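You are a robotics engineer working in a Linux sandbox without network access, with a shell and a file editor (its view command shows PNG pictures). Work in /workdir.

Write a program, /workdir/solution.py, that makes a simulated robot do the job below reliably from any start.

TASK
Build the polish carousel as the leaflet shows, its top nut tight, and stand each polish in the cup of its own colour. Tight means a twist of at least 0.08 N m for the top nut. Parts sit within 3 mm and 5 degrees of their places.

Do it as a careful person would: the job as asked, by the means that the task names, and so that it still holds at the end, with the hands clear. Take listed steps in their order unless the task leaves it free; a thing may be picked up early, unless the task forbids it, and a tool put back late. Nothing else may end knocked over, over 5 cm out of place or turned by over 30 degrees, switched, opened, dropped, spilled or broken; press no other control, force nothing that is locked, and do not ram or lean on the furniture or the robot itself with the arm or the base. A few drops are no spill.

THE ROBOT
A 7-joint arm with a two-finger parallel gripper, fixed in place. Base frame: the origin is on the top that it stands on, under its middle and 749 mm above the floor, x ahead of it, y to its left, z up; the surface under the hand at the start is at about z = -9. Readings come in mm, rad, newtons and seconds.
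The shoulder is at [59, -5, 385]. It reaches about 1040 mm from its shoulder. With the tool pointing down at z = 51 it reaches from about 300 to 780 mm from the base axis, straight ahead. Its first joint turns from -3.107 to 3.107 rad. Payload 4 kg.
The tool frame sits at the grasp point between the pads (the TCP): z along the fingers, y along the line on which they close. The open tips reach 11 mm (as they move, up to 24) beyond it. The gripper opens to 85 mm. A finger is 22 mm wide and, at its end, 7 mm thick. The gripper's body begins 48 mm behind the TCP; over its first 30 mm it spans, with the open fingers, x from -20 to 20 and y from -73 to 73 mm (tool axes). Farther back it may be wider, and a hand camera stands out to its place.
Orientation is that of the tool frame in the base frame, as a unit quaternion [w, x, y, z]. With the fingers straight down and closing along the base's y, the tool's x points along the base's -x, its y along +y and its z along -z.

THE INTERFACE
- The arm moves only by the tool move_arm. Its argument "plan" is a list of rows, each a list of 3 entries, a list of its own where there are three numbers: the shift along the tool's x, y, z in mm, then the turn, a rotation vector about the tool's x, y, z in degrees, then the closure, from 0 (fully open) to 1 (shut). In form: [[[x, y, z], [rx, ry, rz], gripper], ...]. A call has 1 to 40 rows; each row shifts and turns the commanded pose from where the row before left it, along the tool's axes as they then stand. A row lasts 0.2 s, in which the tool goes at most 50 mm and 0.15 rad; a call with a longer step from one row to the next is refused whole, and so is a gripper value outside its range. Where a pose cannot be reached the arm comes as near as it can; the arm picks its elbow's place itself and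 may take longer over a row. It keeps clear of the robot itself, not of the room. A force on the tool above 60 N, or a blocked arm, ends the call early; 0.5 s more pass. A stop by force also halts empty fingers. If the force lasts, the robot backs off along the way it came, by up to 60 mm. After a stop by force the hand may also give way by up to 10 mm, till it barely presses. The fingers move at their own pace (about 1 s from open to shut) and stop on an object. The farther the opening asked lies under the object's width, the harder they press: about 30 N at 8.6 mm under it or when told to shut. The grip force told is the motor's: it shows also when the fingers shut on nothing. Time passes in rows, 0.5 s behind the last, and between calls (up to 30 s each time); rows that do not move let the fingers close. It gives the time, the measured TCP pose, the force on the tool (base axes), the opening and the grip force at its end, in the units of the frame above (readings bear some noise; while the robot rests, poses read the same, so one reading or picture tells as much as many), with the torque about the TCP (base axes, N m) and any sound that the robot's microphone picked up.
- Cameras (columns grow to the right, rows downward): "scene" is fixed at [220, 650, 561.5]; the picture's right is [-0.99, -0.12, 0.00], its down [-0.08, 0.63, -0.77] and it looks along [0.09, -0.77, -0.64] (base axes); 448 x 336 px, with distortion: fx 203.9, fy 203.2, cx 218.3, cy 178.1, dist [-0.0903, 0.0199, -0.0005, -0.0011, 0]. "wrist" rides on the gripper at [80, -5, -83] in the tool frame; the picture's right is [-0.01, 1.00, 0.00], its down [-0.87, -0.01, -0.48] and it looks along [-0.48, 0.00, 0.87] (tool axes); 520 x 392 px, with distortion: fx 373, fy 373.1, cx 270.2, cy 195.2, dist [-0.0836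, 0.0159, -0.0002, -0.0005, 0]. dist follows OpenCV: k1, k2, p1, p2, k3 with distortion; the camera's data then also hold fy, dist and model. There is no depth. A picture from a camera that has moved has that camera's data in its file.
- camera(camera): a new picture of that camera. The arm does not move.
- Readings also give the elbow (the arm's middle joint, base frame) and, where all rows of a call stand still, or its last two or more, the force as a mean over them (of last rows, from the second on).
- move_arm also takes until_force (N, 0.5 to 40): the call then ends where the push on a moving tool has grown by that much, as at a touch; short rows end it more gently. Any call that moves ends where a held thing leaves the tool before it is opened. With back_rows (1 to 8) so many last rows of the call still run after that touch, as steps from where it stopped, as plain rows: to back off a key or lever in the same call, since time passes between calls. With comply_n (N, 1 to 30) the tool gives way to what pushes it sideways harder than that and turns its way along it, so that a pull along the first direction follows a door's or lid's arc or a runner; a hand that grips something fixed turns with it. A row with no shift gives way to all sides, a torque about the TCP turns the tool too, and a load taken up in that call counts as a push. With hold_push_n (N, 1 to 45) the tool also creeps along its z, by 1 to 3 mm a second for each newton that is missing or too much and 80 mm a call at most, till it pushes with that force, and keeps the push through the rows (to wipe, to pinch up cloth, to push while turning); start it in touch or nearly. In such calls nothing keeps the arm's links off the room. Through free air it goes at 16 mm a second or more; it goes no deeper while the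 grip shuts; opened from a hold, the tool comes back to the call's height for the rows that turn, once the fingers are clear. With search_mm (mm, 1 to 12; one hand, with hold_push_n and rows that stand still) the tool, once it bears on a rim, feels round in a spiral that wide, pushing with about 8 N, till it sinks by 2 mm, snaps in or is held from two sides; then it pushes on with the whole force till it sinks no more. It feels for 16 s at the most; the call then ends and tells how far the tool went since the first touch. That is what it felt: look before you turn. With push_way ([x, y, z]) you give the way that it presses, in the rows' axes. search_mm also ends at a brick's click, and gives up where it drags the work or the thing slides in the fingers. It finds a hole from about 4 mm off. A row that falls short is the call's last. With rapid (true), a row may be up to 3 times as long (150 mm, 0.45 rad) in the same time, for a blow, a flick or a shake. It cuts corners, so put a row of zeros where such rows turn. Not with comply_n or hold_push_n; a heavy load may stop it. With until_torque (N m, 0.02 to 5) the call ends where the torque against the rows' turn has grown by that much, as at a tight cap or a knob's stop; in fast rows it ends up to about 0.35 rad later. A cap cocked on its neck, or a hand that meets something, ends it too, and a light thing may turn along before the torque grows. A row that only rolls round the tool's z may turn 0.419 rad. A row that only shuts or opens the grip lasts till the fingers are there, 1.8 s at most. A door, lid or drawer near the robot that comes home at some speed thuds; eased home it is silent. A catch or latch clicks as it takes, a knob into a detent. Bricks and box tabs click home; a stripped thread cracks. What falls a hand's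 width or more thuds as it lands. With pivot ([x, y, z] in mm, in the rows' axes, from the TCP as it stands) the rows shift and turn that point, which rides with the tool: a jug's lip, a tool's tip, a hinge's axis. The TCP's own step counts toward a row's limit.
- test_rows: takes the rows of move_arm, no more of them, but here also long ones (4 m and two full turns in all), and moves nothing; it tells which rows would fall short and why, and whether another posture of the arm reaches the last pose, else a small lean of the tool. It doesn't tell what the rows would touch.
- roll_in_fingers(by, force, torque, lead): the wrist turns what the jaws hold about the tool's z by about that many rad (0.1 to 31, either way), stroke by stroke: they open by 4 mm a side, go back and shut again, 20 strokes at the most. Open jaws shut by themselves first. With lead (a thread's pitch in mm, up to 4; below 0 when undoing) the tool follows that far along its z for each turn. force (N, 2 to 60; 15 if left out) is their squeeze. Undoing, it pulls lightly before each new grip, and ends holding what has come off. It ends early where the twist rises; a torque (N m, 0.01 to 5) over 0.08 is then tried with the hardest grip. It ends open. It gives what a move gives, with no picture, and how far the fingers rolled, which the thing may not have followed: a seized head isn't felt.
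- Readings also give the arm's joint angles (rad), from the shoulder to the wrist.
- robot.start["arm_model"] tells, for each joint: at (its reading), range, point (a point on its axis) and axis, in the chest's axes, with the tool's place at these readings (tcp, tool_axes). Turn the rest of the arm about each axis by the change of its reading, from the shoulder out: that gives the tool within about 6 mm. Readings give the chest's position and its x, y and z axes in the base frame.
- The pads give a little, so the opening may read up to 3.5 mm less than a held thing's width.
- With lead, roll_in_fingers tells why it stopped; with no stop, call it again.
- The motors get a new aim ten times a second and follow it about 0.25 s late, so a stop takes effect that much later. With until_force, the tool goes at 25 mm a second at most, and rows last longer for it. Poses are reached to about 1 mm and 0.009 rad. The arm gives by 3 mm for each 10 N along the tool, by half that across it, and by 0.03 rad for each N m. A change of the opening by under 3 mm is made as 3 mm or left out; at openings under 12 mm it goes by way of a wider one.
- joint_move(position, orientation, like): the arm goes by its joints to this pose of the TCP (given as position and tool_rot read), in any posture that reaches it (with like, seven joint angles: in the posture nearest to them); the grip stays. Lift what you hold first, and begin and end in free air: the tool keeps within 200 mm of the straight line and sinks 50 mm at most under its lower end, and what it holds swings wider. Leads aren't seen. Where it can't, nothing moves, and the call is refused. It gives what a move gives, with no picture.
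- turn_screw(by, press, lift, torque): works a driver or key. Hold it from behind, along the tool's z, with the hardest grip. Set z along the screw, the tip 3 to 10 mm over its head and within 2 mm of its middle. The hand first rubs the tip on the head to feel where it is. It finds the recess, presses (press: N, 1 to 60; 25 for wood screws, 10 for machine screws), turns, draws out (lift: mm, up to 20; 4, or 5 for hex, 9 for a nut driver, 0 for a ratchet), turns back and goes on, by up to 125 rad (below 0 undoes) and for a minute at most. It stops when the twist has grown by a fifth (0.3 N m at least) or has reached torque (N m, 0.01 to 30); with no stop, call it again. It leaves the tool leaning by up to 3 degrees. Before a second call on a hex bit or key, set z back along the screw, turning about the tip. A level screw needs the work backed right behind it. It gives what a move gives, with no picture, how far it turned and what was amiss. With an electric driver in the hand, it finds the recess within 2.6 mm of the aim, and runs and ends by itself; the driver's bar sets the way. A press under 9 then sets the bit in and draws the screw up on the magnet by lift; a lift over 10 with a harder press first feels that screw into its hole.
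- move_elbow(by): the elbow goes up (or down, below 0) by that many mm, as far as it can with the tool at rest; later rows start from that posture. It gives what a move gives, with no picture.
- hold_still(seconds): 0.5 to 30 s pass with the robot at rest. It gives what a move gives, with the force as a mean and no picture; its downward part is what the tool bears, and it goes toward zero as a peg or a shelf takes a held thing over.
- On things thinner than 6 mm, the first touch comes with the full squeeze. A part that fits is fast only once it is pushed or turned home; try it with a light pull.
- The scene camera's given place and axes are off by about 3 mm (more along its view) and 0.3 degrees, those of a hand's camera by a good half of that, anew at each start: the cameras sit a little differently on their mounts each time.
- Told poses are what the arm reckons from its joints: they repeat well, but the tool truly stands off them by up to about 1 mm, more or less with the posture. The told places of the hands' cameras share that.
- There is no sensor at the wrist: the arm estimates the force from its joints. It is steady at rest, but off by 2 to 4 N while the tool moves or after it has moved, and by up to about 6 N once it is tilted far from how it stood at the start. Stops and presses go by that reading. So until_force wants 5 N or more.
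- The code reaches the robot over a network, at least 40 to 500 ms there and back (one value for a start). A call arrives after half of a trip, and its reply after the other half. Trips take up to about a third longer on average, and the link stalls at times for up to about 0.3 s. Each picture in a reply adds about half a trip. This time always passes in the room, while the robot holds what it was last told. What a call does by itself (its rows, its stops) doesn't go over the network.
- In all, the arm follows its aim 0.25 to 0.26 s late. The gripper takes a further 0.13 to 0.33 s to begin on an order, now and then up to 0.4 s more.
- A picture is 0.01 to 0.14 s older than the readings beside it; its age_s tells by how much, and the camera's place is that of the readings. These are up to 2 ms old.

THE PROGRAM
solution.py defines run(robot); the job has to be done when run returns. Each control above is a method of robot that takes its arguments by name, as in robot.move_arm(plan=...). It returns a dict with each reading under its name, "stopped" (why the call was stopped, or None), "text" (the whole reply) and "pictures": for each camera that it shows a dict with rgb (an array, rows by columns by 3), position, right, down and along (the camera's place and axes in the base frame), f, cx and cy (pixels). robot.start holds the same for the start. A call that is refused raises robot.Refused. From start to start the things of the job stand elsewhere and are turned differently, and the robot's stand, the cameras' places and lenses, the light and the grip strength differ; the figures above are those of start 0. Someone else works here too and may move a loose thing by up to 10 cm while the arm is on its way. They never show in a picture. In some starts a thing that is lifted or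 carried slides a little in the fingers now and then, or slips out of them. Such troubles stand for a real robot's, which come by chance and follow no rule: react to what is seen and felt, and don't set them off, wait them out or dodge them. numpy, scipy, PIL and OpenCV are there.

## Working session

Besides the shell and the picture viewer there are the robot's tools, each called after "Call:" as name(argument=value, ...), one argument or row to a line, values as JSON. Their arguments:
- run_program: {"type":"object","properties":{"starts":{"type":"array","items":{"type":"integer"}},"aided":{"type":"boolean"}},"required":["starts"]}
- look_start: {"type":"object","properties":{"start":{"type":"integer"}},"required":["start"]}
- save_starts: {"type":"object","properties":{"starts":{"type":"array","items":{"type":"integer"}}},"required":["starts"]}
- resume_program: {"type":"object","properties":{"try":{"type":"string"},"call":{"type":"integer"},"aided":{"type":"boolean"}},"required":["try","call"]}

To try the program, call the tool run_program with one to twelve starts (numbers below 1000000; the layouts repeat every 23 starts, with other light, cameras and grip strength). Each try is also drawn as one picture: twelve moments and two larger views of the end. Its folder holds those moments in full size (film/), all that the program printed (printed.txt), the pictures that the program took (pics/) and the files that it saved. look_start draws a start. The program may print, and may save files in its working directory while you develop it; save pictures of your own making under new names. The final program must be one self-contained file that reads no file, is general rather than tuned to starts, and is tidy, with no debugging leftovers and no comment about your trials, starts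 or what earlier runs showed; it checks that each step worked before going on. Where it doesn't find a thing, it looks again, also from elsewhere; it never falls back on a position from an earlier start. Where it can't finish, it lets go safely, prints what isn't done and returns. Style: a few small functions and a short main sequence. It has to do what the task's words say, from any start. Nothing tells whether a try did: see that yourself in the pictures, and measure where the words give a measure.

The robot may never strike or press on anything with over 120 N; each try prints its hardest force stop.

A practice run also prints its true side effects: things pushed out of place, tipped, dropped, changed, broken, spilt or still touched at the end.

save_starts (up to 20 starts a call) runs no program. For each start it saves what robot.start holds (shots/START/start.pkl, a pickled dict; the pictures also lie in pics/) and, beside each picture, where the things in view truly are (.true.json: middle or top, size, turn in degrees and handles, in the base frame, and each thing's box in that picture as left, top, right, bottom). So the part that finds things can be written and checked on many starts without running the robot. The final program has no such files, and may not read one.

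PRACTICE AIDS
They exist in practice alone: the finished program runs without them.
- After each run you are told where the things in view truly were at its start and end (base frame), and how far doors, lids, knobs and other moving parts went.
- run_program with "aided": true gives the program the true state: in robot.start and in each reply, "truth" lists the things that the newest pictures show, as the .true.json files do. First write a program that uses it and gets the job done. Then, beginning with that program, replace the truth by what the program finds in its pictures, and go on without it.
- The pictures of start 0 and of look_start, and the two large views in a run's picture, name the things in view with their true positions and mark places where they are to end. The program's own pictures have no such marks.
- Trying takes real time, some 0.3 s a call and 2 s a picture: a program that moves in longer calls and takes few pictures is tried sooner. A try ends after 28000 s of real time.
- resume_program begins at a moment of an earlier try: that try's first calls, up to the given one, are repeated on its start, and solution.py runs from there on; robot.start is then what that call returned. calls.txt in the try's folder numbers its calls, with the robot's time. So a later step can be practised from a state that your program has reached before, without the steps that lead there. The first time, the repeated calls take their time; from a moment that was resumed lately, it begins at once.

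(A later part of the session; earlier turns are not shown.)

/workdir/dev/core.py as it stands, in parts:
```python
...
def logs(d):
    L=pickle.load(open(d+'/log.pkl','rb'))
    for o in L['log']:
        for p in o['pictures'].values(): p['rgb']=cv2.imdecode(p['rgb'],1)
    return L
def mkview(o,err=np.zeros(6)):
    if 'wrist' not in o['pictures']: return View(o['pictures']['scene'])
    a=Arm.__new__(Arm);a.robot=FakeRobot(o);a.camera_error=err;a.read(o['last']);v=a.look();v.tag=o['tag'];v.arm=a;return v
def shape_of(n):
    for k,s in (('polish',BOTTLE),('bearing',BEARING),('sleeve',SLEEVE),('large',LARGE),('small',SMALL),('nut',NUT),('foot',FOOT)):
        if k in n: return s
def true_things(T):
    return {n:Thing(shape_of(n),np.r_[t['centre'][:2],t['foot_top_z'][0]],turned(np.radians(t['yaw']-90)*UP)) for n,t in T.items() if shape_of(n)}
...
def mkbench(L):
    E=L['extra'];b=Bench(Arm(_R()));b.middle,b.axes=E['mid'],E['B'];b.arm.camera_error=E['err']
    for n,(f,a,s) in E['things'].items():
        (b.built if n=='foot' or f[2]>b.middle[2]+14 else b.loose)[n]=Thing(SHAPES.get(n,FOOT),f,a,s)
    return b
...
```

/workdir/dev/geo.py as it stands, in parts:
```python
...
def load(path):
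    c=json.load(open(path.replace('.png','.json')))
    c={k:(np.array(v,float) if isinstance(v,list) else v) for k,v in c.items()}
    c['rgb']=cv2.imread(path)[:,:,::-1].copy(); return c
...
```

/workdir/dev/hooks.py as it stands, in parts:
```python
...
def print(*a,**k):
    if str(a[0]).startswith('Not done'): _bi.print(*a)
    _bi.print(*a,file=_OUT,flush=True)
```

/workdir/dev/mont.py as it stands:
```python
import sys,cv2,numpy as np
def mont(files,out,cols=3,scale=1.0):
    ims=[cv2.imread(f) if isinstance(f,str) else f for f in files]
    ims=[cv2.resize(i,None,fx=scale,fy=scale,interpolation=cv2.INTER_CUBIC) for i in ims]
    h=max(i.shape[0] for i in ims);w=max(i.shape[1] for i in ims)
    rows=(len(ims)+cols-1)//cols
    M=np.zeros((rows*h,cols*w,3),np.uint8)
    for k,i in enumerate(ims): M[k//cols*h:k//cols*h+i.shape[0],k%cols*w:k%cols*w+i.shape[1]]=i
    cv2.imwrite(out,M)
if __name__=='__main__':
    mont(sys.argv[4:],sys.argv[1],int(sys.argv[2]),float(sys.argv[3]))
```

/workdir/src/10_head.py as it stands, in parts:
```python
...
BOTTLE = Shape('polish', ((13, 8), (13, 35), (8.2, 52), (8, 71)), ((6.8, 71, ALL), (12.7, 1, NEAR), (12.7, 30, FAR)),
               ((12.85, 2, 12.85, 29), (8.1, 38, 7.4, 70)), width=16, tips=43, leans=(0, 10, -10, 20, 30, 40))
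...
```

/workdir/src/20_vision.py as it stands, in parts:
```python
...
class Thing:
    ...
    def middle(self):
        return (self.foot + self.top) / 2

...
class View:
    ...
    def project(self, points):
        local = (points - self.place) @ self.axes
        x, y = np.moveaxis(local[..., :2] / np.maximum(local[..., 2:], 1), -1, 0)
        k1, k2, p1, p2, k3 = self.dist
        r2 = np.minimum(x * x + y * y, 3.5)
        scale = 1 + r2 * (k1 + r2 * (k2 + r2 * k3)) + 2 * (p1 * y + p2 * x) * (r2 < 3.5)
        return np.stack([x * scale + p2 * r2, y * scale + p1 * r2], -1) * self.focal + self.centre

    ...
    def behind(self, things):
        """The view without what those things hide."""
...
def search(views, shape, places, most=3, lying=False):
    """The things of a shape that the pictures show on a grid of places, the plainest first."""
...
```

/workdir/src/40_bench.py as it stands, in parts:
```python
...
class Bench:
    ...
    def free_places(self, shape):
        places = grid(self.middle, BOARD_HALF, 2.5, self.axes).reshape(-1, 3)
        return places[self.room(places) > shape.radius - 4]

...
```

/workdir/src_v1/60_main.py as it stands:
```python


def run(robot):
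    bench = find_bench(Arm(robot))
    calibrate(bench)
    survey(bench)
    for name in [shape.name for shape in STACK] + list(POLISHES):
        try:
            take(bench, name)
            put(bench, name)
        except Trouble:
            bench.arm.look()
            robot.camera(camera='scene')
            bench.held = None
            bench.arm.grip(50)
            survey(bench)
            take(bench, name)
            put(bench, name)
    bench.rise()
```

```bash
cd /workdir && cat src/50_steps.py src/60_main.py; cat mk.sh tr.sh; ls dev
```

```text
def grasp_offset(shape, lean):
    """Where a thing's foot lies in the tool frame when it is taken with that lean."""
    slant = np.sin(lean)
    crossing = np.array([-14 * slant, 0, tip_reach(shape.width)])
    return crossing - (shape.tips + (11 - 14 * abs(slant)) * abs(slant)) * tool_axes(0., lean)[2]


def grasps(thing):
    """The tool's poses for taking a thing, in groups that hold it alike, the best group first."""
    for lean in np.radians(thing.shape.leans):
        all_axes = [tool_axes(yaw, lean) for yaw in YAWS]
        yield [(thing.foot - axes @ grasp_offset(thing.shape, lean), axes) for axes in all_axes]


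def placings(bench, name, held, goal):
    """The tool's axes that stand a held thing upright at a goal, and the effort of each; tiers face the front."""
    yaws = YAWS[:1] if held.shape.cups else YAWS
    all_axes = [turned((bench.front + yaw) * UP) @ held.axes.T for yaw in yaws]
    skip = [name] if held.shape is BOTTLE or goal[2] == bench.middle[2] else [name, *bench.built]
    return all_axes, bench.efforts([(goal - axes @ held.foot, axes) for axes in all_axes], held.shape.opening, skip)


def choose_grasp(bench, name, goal):
    """The tool's pose that suits best for both taking a thing and standing it at a goal, if there is one."""
    thing, options = bench.loose[name], []
    for rank, poses in enumerate(grasps(thing)):
        placing = placings(bench, name, thing.into(*poses[0]), goal)[1].min()
        for pose, taking in zip(poses, bench.efforts(poses, thing.shape.opening, [name])):
            if thing.shape.cups:
                placing = placings(bench, name, thing.into(*pose), goal)[1].min()
            if max(taking, placing) < 10:
                options.append((taking + placing + .4 * rank, pose))
    return min(options, key=lambda option: option[0])[1] if options else None


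def seen_again(bench, name):
    """Takes a close look at a loose thing and notes where it stands."""
    thing = refit([bench.arm.look()], bench.loose[name])
    if thing.score < .3:
        raise Trouble('it is not where it was')
    bench.loose[name] = thing
    return thing


def take(bench, name, grasp):
    if grasp is None:
        raise Trouble('there is no room to take it')
    arm, shape, (place, axes) = bench.arm, SHAPES[name], grasp
    offset = place - bench.loose[name].foot
    arm.grip(shape.opening)
    bench.travel(place + 55 * UP, axes)
    place = seen_again(bench, name).foot + offset
    arm.go(place + 35 * UP, axes)
    arm.go(place, axes, step=5, until_force=8)
    if np.linalg.norm(seen_again(bench, name).foot + offset - place) > 2:
        arm.go(bench.loose[name].foot + offset, axes)
    arm.grip(shape.width - 10)
    bench.held = bench.loose.pop(name).into(arm.place, arm.axes)
    if not arm.holds(shape.width):
        raise Trouble('the fingers did not get it')


def carry_over(bench, name):
    """Brings the held thing over its seat, and looks how it hangs and where the seat lies."""
    arm, held = bench.arm, bench.held
    all_axes, efforts = placings(bench, name, held, bench.seat(name))
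    axes = all_axes[efforts.argmin()]
    bench.travel(bench.mouth(name) + 25 * UP - axes @ held.foot, axes)
    view = arm.look()
    hanging = fit([view], held.out_of(arm.place, arm.axes))
    bench.held = hanging.into(arm.place, arm.axes)
    if held.shape in (BOTTLE, BEARING):
        base = bench.built[tier_of(name).name if name in POLISHES else FOOT.name]
        base = refit(bench.unhidden([view.behind([hanging])], base), base)
        if base.score < .28:
            raise Trouble(f'the {base.shape.name} is not where it was')
        bench.built[base.shape.name] = base


def push_down(arm, goal, limit):
    """Pushes down to a place in short steps, each of which undoes the arm's drift and its drag to the side."""
    resting = arm.force
    for _ in range(40):
        force, left = arm.force - resting, arm.place[2] - goal[2]
        if left < 0 or force[2] > limit:
            break
        aside = (goal - arm.place + .5 * force) * [.8, .8, 0]
        if arm.move(arm.aim[0] + aside - min(left + 2, 4) * UP, step=4.5):
            break


def lower(bench, name):
    """Lowers the held thing into its seat; the bearing and the nut only get started on the post."""
    arm, shape, offset = bench.arm, bench.held.shape, bench.arm.aim[1] @ bench.held.foot
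    seat, mouth = bench.seat(name) - offset, bench.mouth(name) - offset
    inside = mouth[2] - (2.5 if shape in (BEARING, NUT) else 6 if shape is BOTTLE else 16)
    arm.go(mouth + 10 * UP, step=8)
    for _ in range(6):
        height = arm.place[2]
        arm.move(np.append(arm.aim[0][:2], seat[2] - 4), step=3, until_force=8)
        if arm.place[2] < inside:
            break
        if arm.place[2] > height - 2:
            arm.feel_around()
    else:
        raise Trouble('it did not go in')
    if shape in (LARGE, SLEEVE, SMALL):
        push_down(arm, np.append(arm.place[:2], seat[2] + 2), 20)
    arm.go(np.append(arm.aim[0][:2], arm.place[2]))


def release(bench):
    arm, shape, bench.held = bench.arm, bench.held.shape, None
    arm.grip(max(shape.opening, arm.opening + 8))
    arm.go(arm.aim[0] + 55 * UP, step=15)


def set_down(bench):
    """Stands the held thing on a free part of the board."""
    arm, held, place = bench.arm, bench.held, bench.spare_place(bench.held.shape)
    all_axes, efforts = placings(bench, None, held, place)
    axes = all_axes[efforts.argmin()]
    bench.travel(place + 20 * UP - axes @ held.foot, axes)
    arm.move(place - 4 * UP - axes @ held.foot, step=3, until_force=8)
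    release(bench)
    return Thing(held.shape, place, axes @ held.axes)


def push_home(bench, shape):
    """Pushes a tight part down the post with the finger tips, one on each side of the post.

    Flat tips start it square; low down the hand leans, so that the post passes the palm.
    """
    arm, home = bench.arm, bench.seat(shape.name) + shape.height * UP
    start = bench.mouth(shape.name) + (shape.height + 2) * UP
    halfway = np.maximum(home, bench.mouth(shape.name) - 55 * UP)
    bench.travel(start + tip_reach(17) * UP, tool_axes(bench.outward(home)))
    arm.grip(17)
    for lean, corner, goal in [(0, 0, halfway)] + [(.55, -10, home)] * int(halfway[2] > home[2]):
        axes = tool_axes(bench.outward(home), lean)
        tips = axes @ [corner, 0, tip_reach(17)]
        arm.go(start - tips, axes)
        push_down(arm, goal - tips + .6 * UP, 48)
        left = arm.place[2] + tips[2] - home[2]
        start = home + (left + 6) * UP
        arm.go(start - tips, axes, step=6)
    if left > 2:
        raise Trouble('it did not go home')


def tighten(bench):
    """Screws the nut down the post until it is tight, and feels that it is all the way down."""
    arm, seat = bench.arm, bench.seat(NUT.name)
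    axes = tool_axes(bench.outward(seat))
    arm.grip(NUT.opening)
    bench.travel(seat + 6 * UP - axes @ grasp_offset(NUT, 0.), axes)
    arm.grip(NUT.width - 10)
    stops = (arm.screw(angle) for angle in (16, 12, 12, 4)) if arm.holds(NUT.width) else ()
    tight = 'torque asked' in next(filter(None, stops), '')
    if tight:
        arm.grip(NUT.width - 10)
        arm.go(arm.aim[0], arm.aim[1] @ turned(.08 * UP))
    arm.grip(NUT.opening)
    if not tight or abs(bench.feel_top(seat + NUT.height * UP) - seat[2] - NUT.height) > 2:
        raise Trouble('it is not tight on its seat')


def confirm(bench, name):
    """Makes sure that a thing sits in its seat, from other sides too if the first look leaves a doubt."""
    if in_seat(bench, [bench.arm.look()], name):
        return
    bench.rise()
    bench.arm.grip(85)
    seat = bench.seat(name)
    side = bearing_of(seat - bench.post) if name in POLISHES else bench.outward(seat)
    if not in_seat(bench, [bench.look_at(seat, 280, side + turn) for turn in (-.7, .7)], name):
        raise Trouble('it is not in its seat')


def let_go(bench):
    """Sets down what the hand still holds, or leaves it where it sticks, and takes the hand clear."""
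    if bench.held and bench.arm.holds(bench.held.shape.width):
        with suppress(Trouble):
            bench.arm.go(bench.above(bench.arm.aim[0]), step=5, until_force=10)
            set_down(bench)
    if bench.held:
        release(bench)
    bench.rise()


def fetch(bench, name):
    """Takes a loose thing to its seat, by way of a spare place if no grasp suits both ends."""
    grasp = choose_grasp(bench, name, bench.seat(name))
    if grasp is None:
        take(bench, name, choose_grasp(bench, name, bench.spare_place(SHAPES[name])))
        bench.loose[name] = set_down(bench)
        grasp = choose_grasp(bench, name, bench.seat(name))
    take(bench, name, grasp)
    carry_over(bench, name)
    lower(bench, name)
    if name == NUT.name:
        bench.arm.screw(3)
    release(bench)


def build_in(bench, name):
    """Brings a thing to its seat, makes it fast and checks that it sits there."""
    if not bench.surveyed:
        inspect(bench)
        survey(bench)
    shape, was_loose = SHAPES[name], name in bench.loose
    if was_loose:
        fetch(bench, name)
    if shape is NUT:
        tighten(bench)
        inspect(bench)
    elif shape is BEARING or shape in STACK and not was_loose:
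        push_home(bench, shape)
        inspect(bench)
    confirm(bench, name)


def attempt(step, bench, *names):
    """Tries a step a few times; after a trouble it lets go and looks at everything anew."""
    for bench.troubles in range(len(SIDES)):
        try:
            step(bench, *names)
            return True
        except Trouble as trouble:
            print(step.__name__, *names, '-', trouble)
            bench.surveyed = False
            with suppress(Trouble):
                let_go(bench)
    return False


def fill(bench):
    """Stands the polishes in their cups, and goes round once more for any that a last look misses."""
    for _ in range(2):
        if names := [name for name in POLISHES if name not in bench.built]:
            for name in names:
                attempt(build_in, bench, name)
            attempt(inspect, bench)


def run(robot):
    bench = Bench(Arm(robot))
    if attempt(find_bench, bench) and attempt(calibrate, bench):
        if all(attempt(build_in, bench, shape.name) for shape in STACK):
            fill(bench)
    attempt(let_go, bench)
    missing = [name for name in SHAPES if name not in bench.built]
    print(f'Not done: {", ".join(missing)}.' if missing else 'The carousel is built, tight and filled.')
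cd /workdir; cat src/*.py dev/hooks.py dev/wrap.py "$@" > solution.py; (cd tmp; python -c "exec(open('../solution.py').read())")
# usage: tr.sh run from-pattern lines
sed -n "/== $2/,\$p" /workdir/runs/$1*/trace.txt | grep -v ' pic ' | grep -v 'joint_move.*  $' | grep -v "'plan': [0-9]*} .*w=[0-9.]*  $" | sed "s/move_arm //; s/'//g; s/, /,/g" | sed "s/ dtool=\(.*\) rot=.*/ d=\1/; s/ t=[0-9.]*//; s/ Mz=[-0-9.]*//" | cut -c1-260 | head -$3
bundle.py
collect.py
core.py
ed.py
geo.py
hooks.py
lib0.py
mont.py
show.py
t_conf.py
t_feas.py
t_lying.py
t_slide.py
t_spun.py
t_survey.py
wrap.py
x1.py
zoom.py
```

```bash
cd /workdir && cat dev/hooks.py dev/wrap.py dev/core.py dev/ed.py dev/t_lying.py dev/t_spun.py dev/show.py; ls runs | tail -20
```

```text
import pickle as _pk, time as _tm
_LOG=[];_NOTES=[]
class _Spy:
    def __init__(s,r): s.r=r; s.start=r.start; s.n=0; s.truth={}; s.note(r.start)
    def note(s,o):
        for t in o.get('truth',[]) or []:
            p=s.truth.get(t['name']);s.truth[t['name']]=t
            if p and (np.abs(np.array(p['centre'])-t['centre']).max()>2 or abs(p.get('tilt',0)-t.get('tilt',0))>2): print('      TRUE',t['name'].split(' display')[0],t['centre'],'d',round(np.linalg.norm(np.array(p['centre'])-t['centre'])),'tilt',t.get('tilt',0))
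    def __getattr__(s,name):
        f=getattr(s.r,name)
        if name=='Refused': return f
        def g(**k):
            try: o=f(**k)
            except s.r.Refused as e:
                print('  REFUSED',name,k if 'plan' not in k else '',e); raise
            s.n+=1
            if name=='camera':
                s.note(o); o2=dict(o); o2['n']=s.n; o2['last']=s.__dict__.get('last',s.start); o2['tag']=globals().get('_TAG'); _LOG.append(o2); print(f'  #{s.n} pic {len(_LOG)-1}',k['camera'])
                tag=(o2['tag'] or '').split(' ',1)
                if tag[0] in('take','carry_over') and 'truth' in o:
                    t=[t for t in o['truth'] if t['name']==_tn(tag[1])];a=_ST['arm']
                    loc=(np.array(t[0]['centre'])-a.place)@a.axes if t else None
                    if tag[0]=='take': s.__dict__['loc']=loc
                    elif t and s.__dict__.get('loc') is not None:
                        d=loc-s.loc;print('      INHAND',d.round(1),t[0].get('tilt',0))
                        if np.hypot(d[0],d[2])>2 or t[0].get('tilt',0)>2: _NOTES.append(f'#{s.n} slid {tag[1]} {d.round(1)} tilt {t[0].get("tilt",0)}')
            else:
                s.__dict__['last']={a:b for a,b in o.items() if a!='truth'}; s.__dict__['_has']=1
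                std=('stopped','text','clock','position','tool_rot','wrist_force','mean force','moment','opening','gripper_force','joint angles','elbow',"joints allow a turn about the tool's z of",'chest position','chest axes','truth','pictures')
                ex={a:b for a,b in o.items() if a not in std and not a.startswith('stopped in')}
                if 'heard' in o: _NOTES.append(f'#{s.n} {_TAG} heard {o["heard"]}')
                if 'search_mm' in k: _NOTES.append(f'#{s.n} {_TAG} spiral')
                kk={a:(len(b) if a=='plan' else np.round(b,2).tolist()) for a,b in k.items() if a not in('orientation','position')}
                print(f'  #{s.n} {name} {kk} t={o.get("clock")} p={o.get("position")} F={o.get("wrist_force")} Mz={o.get("moment",[0,0,0])[2]} w={o.get("opening")}',(o['stopped'] or '').replace("; the commanded pose now lies on the row's line, as far along as the tool got",'').replace('the force on the tool changed by as much as was asked','TOUCH'),ex or '')
            return o
        return g
    def __hasattr__(s,n): return n in s.__dict__
def _dump(spy,extra=None):
    for o in _LOG:
        for p in o['pictures'].values(): p['rgb']=cv2.imencode('.png',p['rgb'])[1]
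    _pk.dump(dict(log=_LOG,truth=spy.truth,extra=extra),open('log.pkl','wb'))
import builtins as _bi
_OUT=open('trace.txt','w')
def print(*a,**k):
    if str(a[0]).startswith('Not done'): _bi.print(*a)
    _bi.print(*a,file=_OUT,flush=True)
import traceback as _tb
_fit,_refit=fit,refit;_IN=[0];_ST={}
_al={'bearing':'bronze bearing','sleeve':'spacer sleeve'}
def _tn(n): return _al.get(n,n+' display polish' if n in PAINT else n)
def _show(k,views,a,b,fr):
    arm=_ST['arm'];d=b.foot-a.foot
    print(f'    {k} {a.shape.name} {"U" if fr==UPRIGHT else "S"} s={b.score:.2f} at={b.foot.round(1).tolist()} dtool={(d@arm.axes).round(1).tolist()} rot={np.degrees(Rotation.from_matrix(b.axes@a.axes.T).as_rotvec()@arm.axes).round(1).tolist()} local={((b.foot-arm.place)@arm.axes).round(1).tolist()}')
def _quiet(f):
    def g(*a,**k):
        _IN[0]+=1
        try: return f(*a,**k)
        finally: _IN[0]-=1
    return g
def fit(views,thing,freedom=STANDING,*a,**k):
    r=_fit(views,thing,freedom,*a,**k)
    if not _IN[0]: _show('fit',views,thing,r,freedom); _LOG[-1].setdefault('fits',[]).append((r.shape.name,r.foot,r.axes,r.score))
    return r
def refit(views,thing,freedom=STANDING,*a,**k):
    r=_quiet(_refit)(views,thing,freedom,*a,**k)
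    if not _IN[0]: _show('refit',views,thing,r,freedom); _LOG[-1].setdefault('fits',[]).append((r.shape.name,r.foot,r.axes,r.score))
    return r
search=_quiet(search)
def _step(f):
    def g(bench,*a,**k):
        global _TAG
        old=globals().get('_TAG');_TAG=' '.join([f.__name__]+[x for x in a if isinstance(x,str)]);print('==',_TAG);_ST['bench']=bench
        try: return f(bench,*a,**k)
        except Trouble as e:
            print('TROUBLE',e)
            if not getattr(e,'told',0): _bi.print(f'#{_ST["spy"].n} {_TAG}: {str(e)[:90]}');e.told=1
            raise
        finally: _TAG=old
    return g
for _n in ('find_bench','calibrate','survey','take','carry_over','lower','release','push_home','confirm','let_go','tighten','stand_up','inspect','set_down'):
    if _n in globals(): globals()[_n]=_step(globals()[_n])
_Arm=Arm
def Arm(r):
    _ST['arm']=_Arm(r);return _ST['arm']
_run=run
def run(robot):
    spy=_ST['spy']=_Spy(robot)
    try: _run(spy)
    except Trouble: pass
    except Exception: _bi.print(_tb.format_exc()[-300:]);print(_tb.format_exc())
    finally:
        b=_ST.get('bench')
        for m in _NOTES[:6]: _bi.print(m)
        _dump(spy,b and dict(err=b.arm.camera_error,mid=b.middle,B=b.axes,things={n:(t.foot,t.axes,t.score) for n,t in {**b.loose,**b.built}.items()}))
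import glob
for _f in sorted(glob.glob('/workdir/src/*.py')): exec(compile(open(_f).read(),_f,'exec'))
import json,pickle,time
from geo import load
from mont import mont
def draw(view,things,scale=2,im=None):
    if im is None:
        im=view.rgb[:,:,::-1].astype(np.uint8).copy(); im[view.free==0,2]=90
        im=cv2.resize(im,None,fx=scale,fy=scale,interpolation=cv2.INTER_CUBIC)
    for t in things:
        pcs=[outline(t.shape,t.foot,t.axes[:,2],view,2)]
        if t.shape.cups: pcs.append(outline(CUP,t.cup_feet(),t.axes[:,2],view,3))
        for _,px,_,l in pcs:
            for p in px[l>0]:
                if abs(p).max()<2000: cv2.circle(im,tuple(np.rint(((p+.5)*scale-.5)*16).astype(int).tolist()),10,(0,255,0),-1,cv2.LINE_AA,4)
    return im
class FakeRobot:
    def __init__(s,o): s.o=o
    def camera(s,camera): return s.o
def logs(d):
    L=pickle.load(open(d+'/log.pkl','rb'))
    for o in L['log']:
        for p in o['pictures'].values(): p['rgb']=cv2.imdecode(p['rgb'],1)
    return L
def mkview(o,err=np.zeros(6)):
    if 'wrist' not in o['pictures']: return View(o['pictures']['scene'])
    a=Arm.__new__(Arm);a.robot=FakeRobot(o);a.camera_error=err;a.read(o['last']);v=a.look();v.tag=o['tag'];v.arm=a;return v
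def shape_of(n):
    for k,s in (('polish',BOTTLE),('bearing',BEARING),('sleeve',SLEEVE),('large',LARGE),('small',SMALL),('nut',NUT),('foot',FOOT)):
        if k in n: return s
def true_things(T):
    return {n:Thing(shape_of(n),np.r_[t['centre'][:2],t['foot_top_z'][0]],turned(np.radians(t['yaw']-90)*UP)) for n,t in T.items() if shape_of(n)}
class _R:
    def __init__(s,n=0): s.start=pickle.load(open(f'/workdir/shots/{n}/start.pkl','rb'))
def mkbench(L):
    E=L['extra'];b=Bench(Arm(_R()));b.middle,b.axes=E['mid'],E['B'];b.arm.camera_error=E['err']
    for n,(f,a,s) in E['things'].items():
        (b.built if n=='foot' or f[2]>b.middle[2]+14 else b.loose)[n]=Thing(SHAPES.get(n,FOOT),f,a,s)
    return b
np.set_printoptions(precision=2,suppress=True,linewidth=200)
def sub(f,*pairs):
    s=open(f).read()
    for a,b in zip(pairs[::2],pairs[1::2]):
        assert a in s,(f,a)
        s=s.replace(a,b)
    open(f,'w').write(s)
import sys;sys.path.insert(0,'/workdir/dev')
from core import *
ims=[]
for d,ks in (('runs/025_start112',(1,3,5,7)),('runs/025_start115',(1,2))):
    L=logs(d);lg=L['log'];E=L['extra'];ins=[o for o in lg if o['tag']=='survey']
    for k in ks:
        tr={t['name']:t for o in lg if o['n']<=ins[7*k+6]['n'] for t in o['truth']}
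        b=mkbench(L);b.built={'foot':b.built['foot']};b.loose={}
        for n,t in true_things(tr).items():
            if tr[n]['tilt']<20: (b.built if t.foot[2]>b.middle[2]+14 else b.loose)[n]=t
        vs=[mkview(o,E['err']).behind(b.built.values()).behind(b.loose.values()) for o in ins[7*k:7*k+7]]
        t=time.time();pl=b.free_places(BOTTLE)[::2]
        f=search(vs,replace(BOTTLE,least=0),pl,16,True)
        print(round(time.time()-t),[(x['name'][:5],x['centre']) for x in tr.values() if x['tilt']>20],[(x.middle.round(1),round(float(x.score),2),polish_colour(vs,x,[x])) for x in f[:4]])
        v=min(vs,key=lambda v:np.linalg.norm(v.project(f[0].middle)-v.centre));im=draw(v,f[:3],3);c=(v.project(f[0].middle)*3).astype(int);ims.append(cv2.getRectSubPix(im,(500,400),tuple(map(float,c))))
mont(ims,'/workdir/tmp/a.png',3,1)
import sys;sys.path.insert(0,'/workdir/dev')
from core import *
import core
M=[]
def spun2(views, tier):
    count = len(tier.shape.cups)
    angles = np.arange(count * 45) * 2 * np.pi / (count * 45)
    scores = match(views, CUP, tier.foot + tier.shape.cup_circle * heading(angles))
    angles = angles[scores.reshape(count, -1).sum(0).argmax()::45]
    colours = []
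    for foot in tier.foot + tier.shape.cup_circle * heading(angles):
        pixels = np.vstack([view.colours(Thing(CUP, foot, np.eye(3)).ring(15.2, 10)) for view in views])
        colours.append(np.percentile(pixels, 35, 0) if len(pixels) > 8 else np.full(3, np.nan))
    gaps = colour_gaps(colours, tier.shape.cups, .4)
    c=np.array([np.roll(gaps, -i, 0).trace() for i in range(count)])
    return np.degrees(wrapped(angles[c.argmin()]-bearing_of(tier.axes[:,0]))),*np.sort(c)[:2]
for d in sys.argv[1:]:
    L=logs(d);lg=L['log'];E=L['extra'];ins=[o for o in lg if o['tag']=='inspect'];tr={};seen=set()
    for k in range(0,len(ins),3):
        tr={t['name']:t for o in ins[k:k+3] for t in o['truth']}
        T=[t for t in true_things(tr).values() if t.foot[2]>E['mid'][2]+14]
        if len(T) in seen or len(T)<4: continue
        seen.add(len(T));vs=[mkview(o,E['err']) for o in ins[k:k+3]]
        print(d[-3:],len(T),[np.array(spun2([v.behind([x for x in T if x.foot[2]>t.foot[2]+20]) for v in vs],t)) for t in T if t.shape.cups])
import sys;sys.path.insert(0,'/workdir/dev')
from core import *
L=logs(sys.argv[1]);ix=[int(a) for a in sys.argv[4:]];sc=float(sys.argv[3])
SH={s.name:s for s in STACK+(FOOT,BOTTLE,CUP)}
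ims=[]
for i in ix:
    o=L['log'][i];v=mkview(o,L['extra']['err']);v.free[:]=1
    im=draw(v,[Thing(SH[n],f,a) for n,f,a,_ in o.get('fits',[]) if n in SH],sc);cv2.putText(im,f"{i} {o['tag']}",(5,15),0,.5,(0,255,255));ims.append(im)
mont(ims,'/workdir/tmp/a.png',int(sys.argv[2]),1)
018_start106
018_start107
018_start108
018_start109
018_start110
019_start105
020_start105
021_start110
022_start110
023_start105
023_start110
024_start105
025_start111
025_start112
025_start113
025_start114
025_start115
025_start116
025_start117
025_start118
```

```bash
cd /workdir && cat > dev/t_l2.py <<'E'
import sys;sys.path.insert(0,'/workdir/dev')
from core import *
cases=[]
for d,ks in (('runs/025_start112',(1,3,5,7)),('runs/025_start115',(1,2))):
    L=logs(d);lg=L['log'];E=L['extra'];ins=[o for o in lg if o['tag']=='survey']
    for k in ks:
        tr={t['name']:t for o in lg if o['n']<=ins[7*k+6]['n'] for t in o['truth']}
        ly=[x for x in tr.values() if x['tilt']>20]
        print(d,k,ly)
        cases.append((E,tr,ins[7*k:7*k+7]))
pickle.dump(cases,open('/workdir/tmp/lying.pkl','wb'))
ims=[]
for i in (0,3,4):
    E,tr,os_=cases[i]
    vs=[mkview(o,E['err']) for o in os_]
    x=[x for x in tr.values() if x['tilt']>20][-1 if i==3 else 0]
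    c=np.array(x['centre'])
    vs=sorted(vs,key=lambda v:np.linalg.norm(v.project(c)-v.centre))[:3]
    for v,o in zip(vs,os_):
        im=cv2.resize(v.rgb[:,:,::-1].astype(np.uint8),None,fx=3,fy=3,interpolation=cv2.INTER_CUBIC)
        ims.append(cv2.getRectSubPix(im,(420,340),tuple(map(float,v.project(c)*3))))
mont(ims,'/workdir/tmp/a.png',3,1)
E
python dev/t_l2.py | cut -c1-700
```

```text
runs/025_start112 1 [{'name': 'brown display polish', 'centre': [382.0, 315.0, 17.0], 'size': [26.0, 26.0, 71.0], 'yaw': -57.0, 'tilt': 90, 'foot_top_z': [0.0, 33.0]}]
runs/025_start112 3 [{'name': 'brown display polish', 'centre': [382.0, 315.0, 17.0], 'size': [26.0, 26.0, 71.0], 'yaw': -57.0, 'tilt': 90, 'foot_top_z': [0.0, 33.0]}]
runs/025_start112 5 [{'name': 'brown display polish', 'centre': [382.0, 315.0, 17.0], 'size': [26.0, 26.0, 71.0], 'yaw': -57.0, 'tilt': 90, 'foot_top_z': [0.0, 33.0]}]
runs/025_start112 7 [{'name': 'grey display polish', 'centre': [451.0, 224.0, 17.0], 'size': [26.0, 26.0, 71.0], 'yaw': 136.0, 'tilt': 90, 'foot_top_z': [-2.0, 35.0]}, {'name': 'brown display polish', 'centre': [382.0, 315.0, 17.0], 'size': [26.0, 26.0, 71.0], 'yaw': -57.0, 'tilt': 90, 'foot_top_z': [0.0, 33.0]}]
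runs/025_start115 1 [{'name': 'orange display polish', 'centre': [330.0, 279.0, 22.0], 'size': [26.0, 26.0, 71.0], 'yaw': -39.0, 'tilt': 90, 'foot_top_z': [4.0, 39.0]}]
runs/025_start115 2 [{'name': 'orange display polish', 'centre': [330.0, 279.0, 22.0], 'size': [26.0, 26.0, 71.0], 'yaw': -39.0, 'tilt': 90, 'foot_top_z': [4.0, 39.0]}]
```

View /workdir/tmp/a.png

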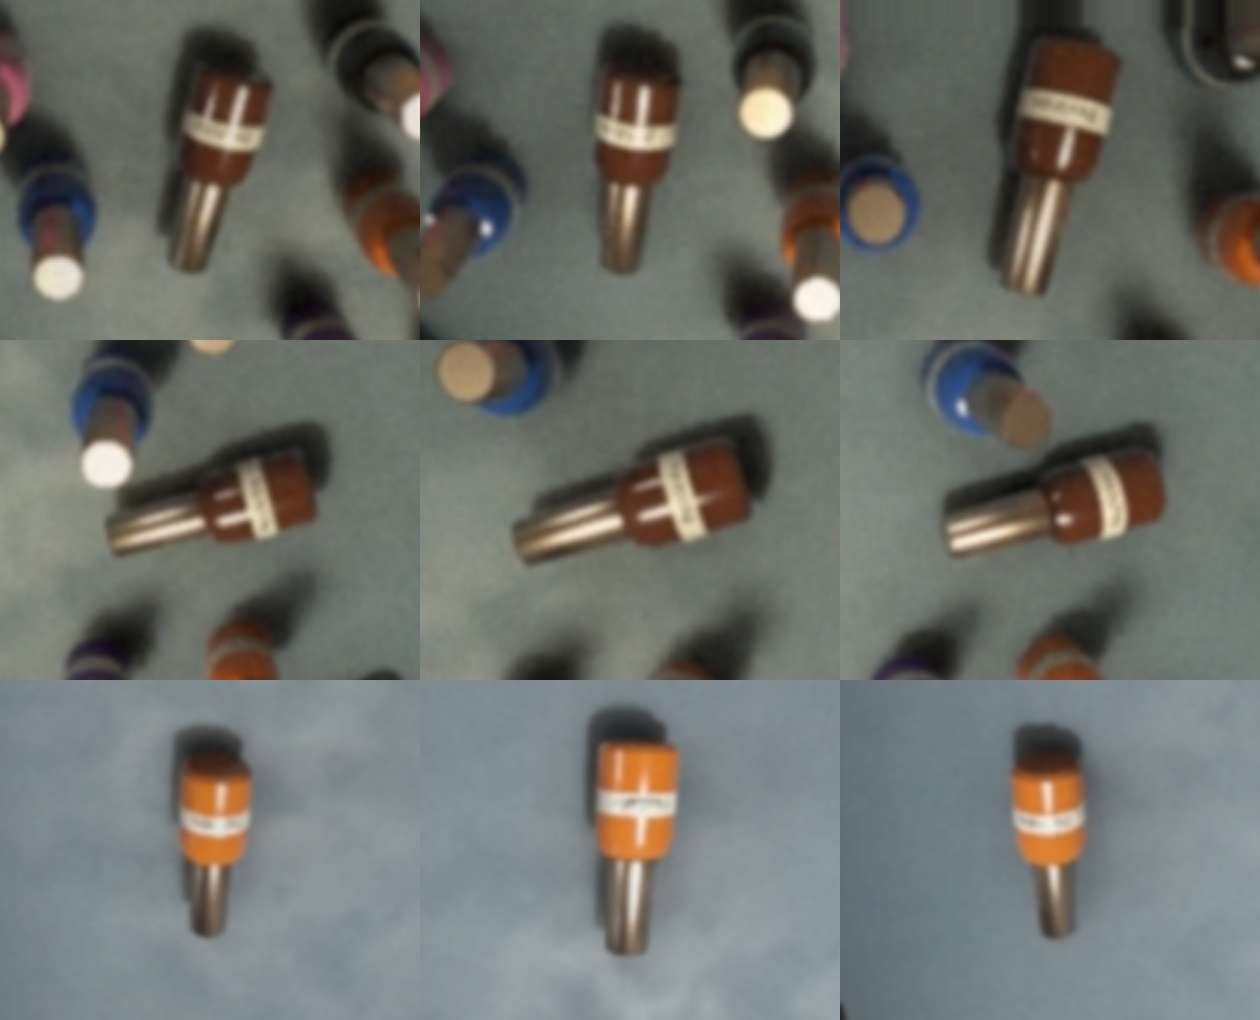

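```bash
cd /workdir && for r in 112 115; do grep -n -B3 -A6 'TROUBLE' runs/025_start$r/trace.txt | grep -A9 -B3 'left the\|slip' | cut -c1-250 | head -32; echo ----; done; grep -c . runs/025_start112/trace.txt; grep 'TROUBLE' runs/025_start11[25]/trace.txt | cut -c1-110 | uniq -c
```

```text
389-  #282 move_arm {'plan': 1} t=630.7 p=[429.9, 351.3, 70.5] F=[0.8, 2.2, 0.1] Mz=0.01 w=16.0  
390-== carry_over brown
391-  #283 move_arm {'plan': 5} t=632.5 p=[429.6, 350.2, 261.3] F=[1.1, 1.5, 0.5] Mz=-0.04 w=5.2 stopped in row 5: the held thing left the tool; the commanded pose is now the measured one {'heard': 'thud'}
392:TROUBLE stopped in row 5: the held thing left the tool; the commanded pose is now the measured one
393-build_in brown - stopped in row 5: the held thing left the tool; the commanded pose is now the measured one
394-== let_go
395-== release
396-  #284 move_arm {'plan': 1} t=633.6 p=[429.5, 350.2, 261.3] F=[1.3, 1.6, 0.4] Mz=-0.02 w=30.0  
397-  #285 move_arm {'plan': 4} t=635.0 p=[429.5, 350.1, 316.5] F=[1.0, 1.2, 0.3] Mz=-0.11 w=30.0  
398-== inspect
--
445-  #323 move_arm {'plan': 1} t=714.1 p=[488.4, 61.7, 277.1] F=[0.9, 0.8, 1.1] Mz=0.01 w=85.2  
446-  #324 pic 66 wrist
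447-    refit polish S s=0.21 at=[479.7, 86.0, 93.4] dtool=[-4.4, 2.3, -0.0] rot=[0.0, -0.0, -0.0] local=[-14.7, 21.7, 183.7]
--
--
690-  #499 move_arm {'plan': 1} t=1002.5 p=[501.9, 276.7, 71.2] F=[-0.2, 1.1, 1.9] Mz=0.01 w=16.0  
691-== carry_over grey
692-  #500 move_arm {'plan': 5} t=1003.9 p=[501.8, 275.7, 220.4] F=[-0.1, -0.5, 1.1] Mz=-0.07 w=5.2 stopped in row 4: the held thing left the tool; the commanded pose is now the measured one 
693:TROUBLE stopped in row 4: the held thing left the tool; the commanded pose is now the measured one
694-build_in grey - stopped in row 4: the held thing left the tool; the commanded pose is now the measured one
695-== let_go
696-== release
697-  #501 move_arm {'plan': 1} t=1005.0 p=[501.9, 275.8, 220.3] F=[-0.1, -0.6, 1.3] Mz=-0.06 w=30.0  
698-  #502 move_arm {'plan': 4} t=1006.4 p=[501.3, 276.0, 275.6] F=[0.5, -0.9, -0.1] Mz=-0.06 w=30.0  
699-== inspect
--
748-  #540 move_arm {'plan': 1} t=1070.2 p=[558.8, 96.7, 276.9] F=[-0.4, 1.9, 0.8] Mz=-0.02 w=85.2  
749-  #541 pic 134 wrist
750-    refit polish S s=0.31 at=[554.6, 80.8, 93.4] dtool=[1.1, -4.7, -0.0] rot=[-0.0, 0.0, -0.0] local=[-8.5, 13.5, 183.6]
----
705-  #470 move_arm {'plan': 1} t=1017.1 p=[366.1, 323.7, 76.8] F=[-0.3, 0.0, 0.9] Mz=0.0 w=15.9  
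706-== carry_over orange
707-  #471 move_arm {'plan': 5} t=1018.6 p=[366.5, 322.9, 226.2] F=[-0.1, 0.6, -1.0] Mz=0.1 w=6.7 stopped in row 4: the held thing left the tool; the commanded pose is now the measured one 
708:TROUBLE stopped in row 4: the held thing left the tool; the commanded pose is now the measured one
709-build_in orange - stopped in row 4: the held thing left the tool; the commanded pose is now the measured one
710-== let_go
711-== release
712-  #472 move_arm {'plan': 1} t=1020.1 p=[366.6, 322.8, 226.0] F=[-0.5, -0.3, -0.1] Mz=0.1 w=29.6  
713-  #473 move_arm {'plan': 4} t=1021.8 p=[366.8, 323.0, 281.7] F=[0.8, 0.0, -0.6] Mz=0.02 w=29.6  
714-== inspect
--
760-  #502 joint_move {'like': [0.92, 0.56, 0.0, 1.58, -0.0, 1.0, -0.11]} t=1077.8 p=[356.5, 387.8, 261.5] F=[0.7, -0.6, -1.8] Mz=0.05 w=85.1  
761-  #503 move_arm {'plan': 1} t=1078.8 p=[356.3, 387.3, 261.5] F=[0.7, -1.1, -0.7] Mz=0.08 w=85.1  
762-  #504 pic 101 wrist
----
1738
      1 runs/025_start112/trace.txt:TROUBLE stopped in row 5: the held thing left the tool; the commanded pose is now 
      4 runs/025_start112/trace.txt:TROUBLE it is not in its seat
      1 runs/025_start112/trace.txt:TROUBLE stopped in row 4: the held thing left the tool; the commanded pose is now 
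      5 runs/025_start112/trace.txt:TROUBLE it is not in its seat
      1 runs/025_start112/trace.txt:TROUBLE not in sight: brown, grey
      1 runs/025_start112/trace.txt:TROUBLE not in sight: white, black
      7 runs/025_start112/trace.txt:TROUBLE not in sight: brown, grey
      1 runs/025_start115/trace.txt:TROUBLE stopped in row 4: the held thing left the tool; the commanded pose is now 
      9 runs/025_start115/trace.txt:TROUBLE not in sight: pink
```

```bash
cd /workdir && cat > dev/t_l3.py <<'E'
import sys;sys.path.insert(0,'/workdir/dev')
from core import *
for E,tr,os_ in pickle.load(open('/workdir/tmp/lying.pkl','rb')):
    b=mkbench(dict(extra=E));b.built={'foot':b.built['foot']};b.loose={}
    T=true_things(tr)
    for n,t in T.items():
        if tr[n]['tilt']<20 and t.foot[2]>b.middle[2]+14: b.built[n]=t
    vs=[mkview(o,E['err']).behind(b.built.values()) for o in os_]
    t0=time.time();f=search(vs,replace(BOTTLE,least=0),b.free_places(BOTTLE),28)
    st=[t for n,t in T.items() if tr[n]['tilt']<20 and t.shape is BOTTLE]
    print(round(time.time()-t0),' '.join(f"{x.score:.2f}{'' if min(np.linalg.norm(x.foot-t.foot) for t in st)<4 else 'X'}" for x in f[:14]))
E
python dev/t_l3.py
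```

```text
3 0.58 0.56 0.55 0.53 0.53 0.53 0.51 0.50 0.48 0.44 0.22X 0.19X 0.18X 0.17X
3 0.56 0.53 0.53 0.52 0.51 0.50 0.49 0.48 0.46 0.34 0.23X 0.19X 0.19X 0.15X
3 0.58 0.56 0.56 0.55 0.53 0.53 0.52 0.49 0.47 0.45 0.19X 0.19X 0.18X 0.16X
3 0.59 0.57 0.55 0.54 0.54 0.53 0.52 0.48 0.23X 0.23X 0.20X 0.20X 0.18X 0.16X
3 0.26X 0.21X 0.17X 0.17X 0.16X 0.15X 0.15X 0.15X 0.14X 0.14X 0.14X 0.13X 0.11X 0.07X
2 0.23X 0.22X 0.22X 0.18X 0.15X 0.14X 0.14X 0.13X 0.12X 0.12X 0.11X
```

```bash
cd /workdir && cat > dev/t_pos.py <<'E'
import sys;sys.path.insert(0,'/workdir/dev')
from core import *
import collections
R=collections.defaultdict(list)
for d in sorted(glob.glob('runs/025*')+glob.glob('runs/018*')):
    L=pickle.load(open(d+'/log.pkl','rb'));E=L['extra']
    sv=[o for o in L['log'] if o['tag']=='survey'][:7]
    tr={t['name']:t for o in sv for t in o['truth']}
    for n,t in tr.items():
        s=shape_of(n);R[s.name if s else n].append(np.r_[(np.array(t['centre'])-E['mid'])@E['B'],t['size']])
for k,v in R.items(): print(k,np.min(v,0).round(),np.max(v,0).round())
print(np.array(R['polish'][:13])[:,:2].round().tolist())
E
python dev/t_pos.py
```

```text
bearing [-355. -127.    4.   42.   42.    9.] [-307.  -84.    5.   42.   42.    9.]
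sleeve [-287. -130.   16.   24.   24.   34.] [-235.  -84.   17.   24.   24.   34.]
polish [ 143. -133.   35.   26.   26.   71.] [360. 132.  36.  26.  26.  71.]
large tier [-269.   40.   12.  192.  192.   26.] [-253.   55.   13.  192.  192.   26.]
small tier [-150.  -88.   13.  116.  116.   26.] [-150.  -88.   13.  116.  116.   26.]
[[213.0, -120.0], [233.0, -38.0], [162.0, -83.0], [259.0, 131.0], [263.0, -96.0], [166.0, 116.0], [205.0, 56.0], [325.0, -13.0], [357.0, 50.0], [157.0, 31.0], [270.0, 27.0], [335.0, -112.0], [188.0, -43.0]]
```

View /workdir/start0/pics/000_scene.png

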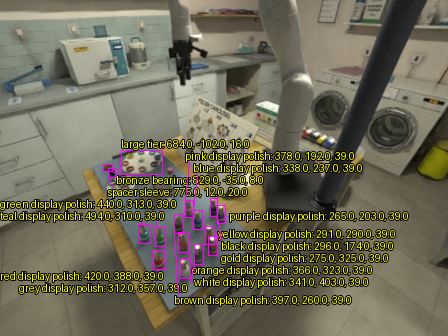

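```bash
cd /workdir && python - <<'E'
import sys;sys.path.insert(0,'/workdir/dev')
from core import *
L=logs('runs/025_start113');sv=[o for o in L['log'] if o['tag']=='survey'][:7]
mont([sv[i]['pictures']['wrist']['rgb'][:,:,::-1].copy() for i in (0,1,5,6)],'/workdir/tmp/a.png',2,1.3)
print(L['extra']['mid'], [ (t['name'],t['centre']) for t in L['truth'].values() if 'polish' not in t['name']])
E
```

```text
[497.85 221.17   3.76] [('bronze bearing', [500.0, 222.0, 24.0]), ('spacer sleeve', [501.0, 222.0, 72.0]), ('large tier', [500.0, 222.0, 42.0])]
```

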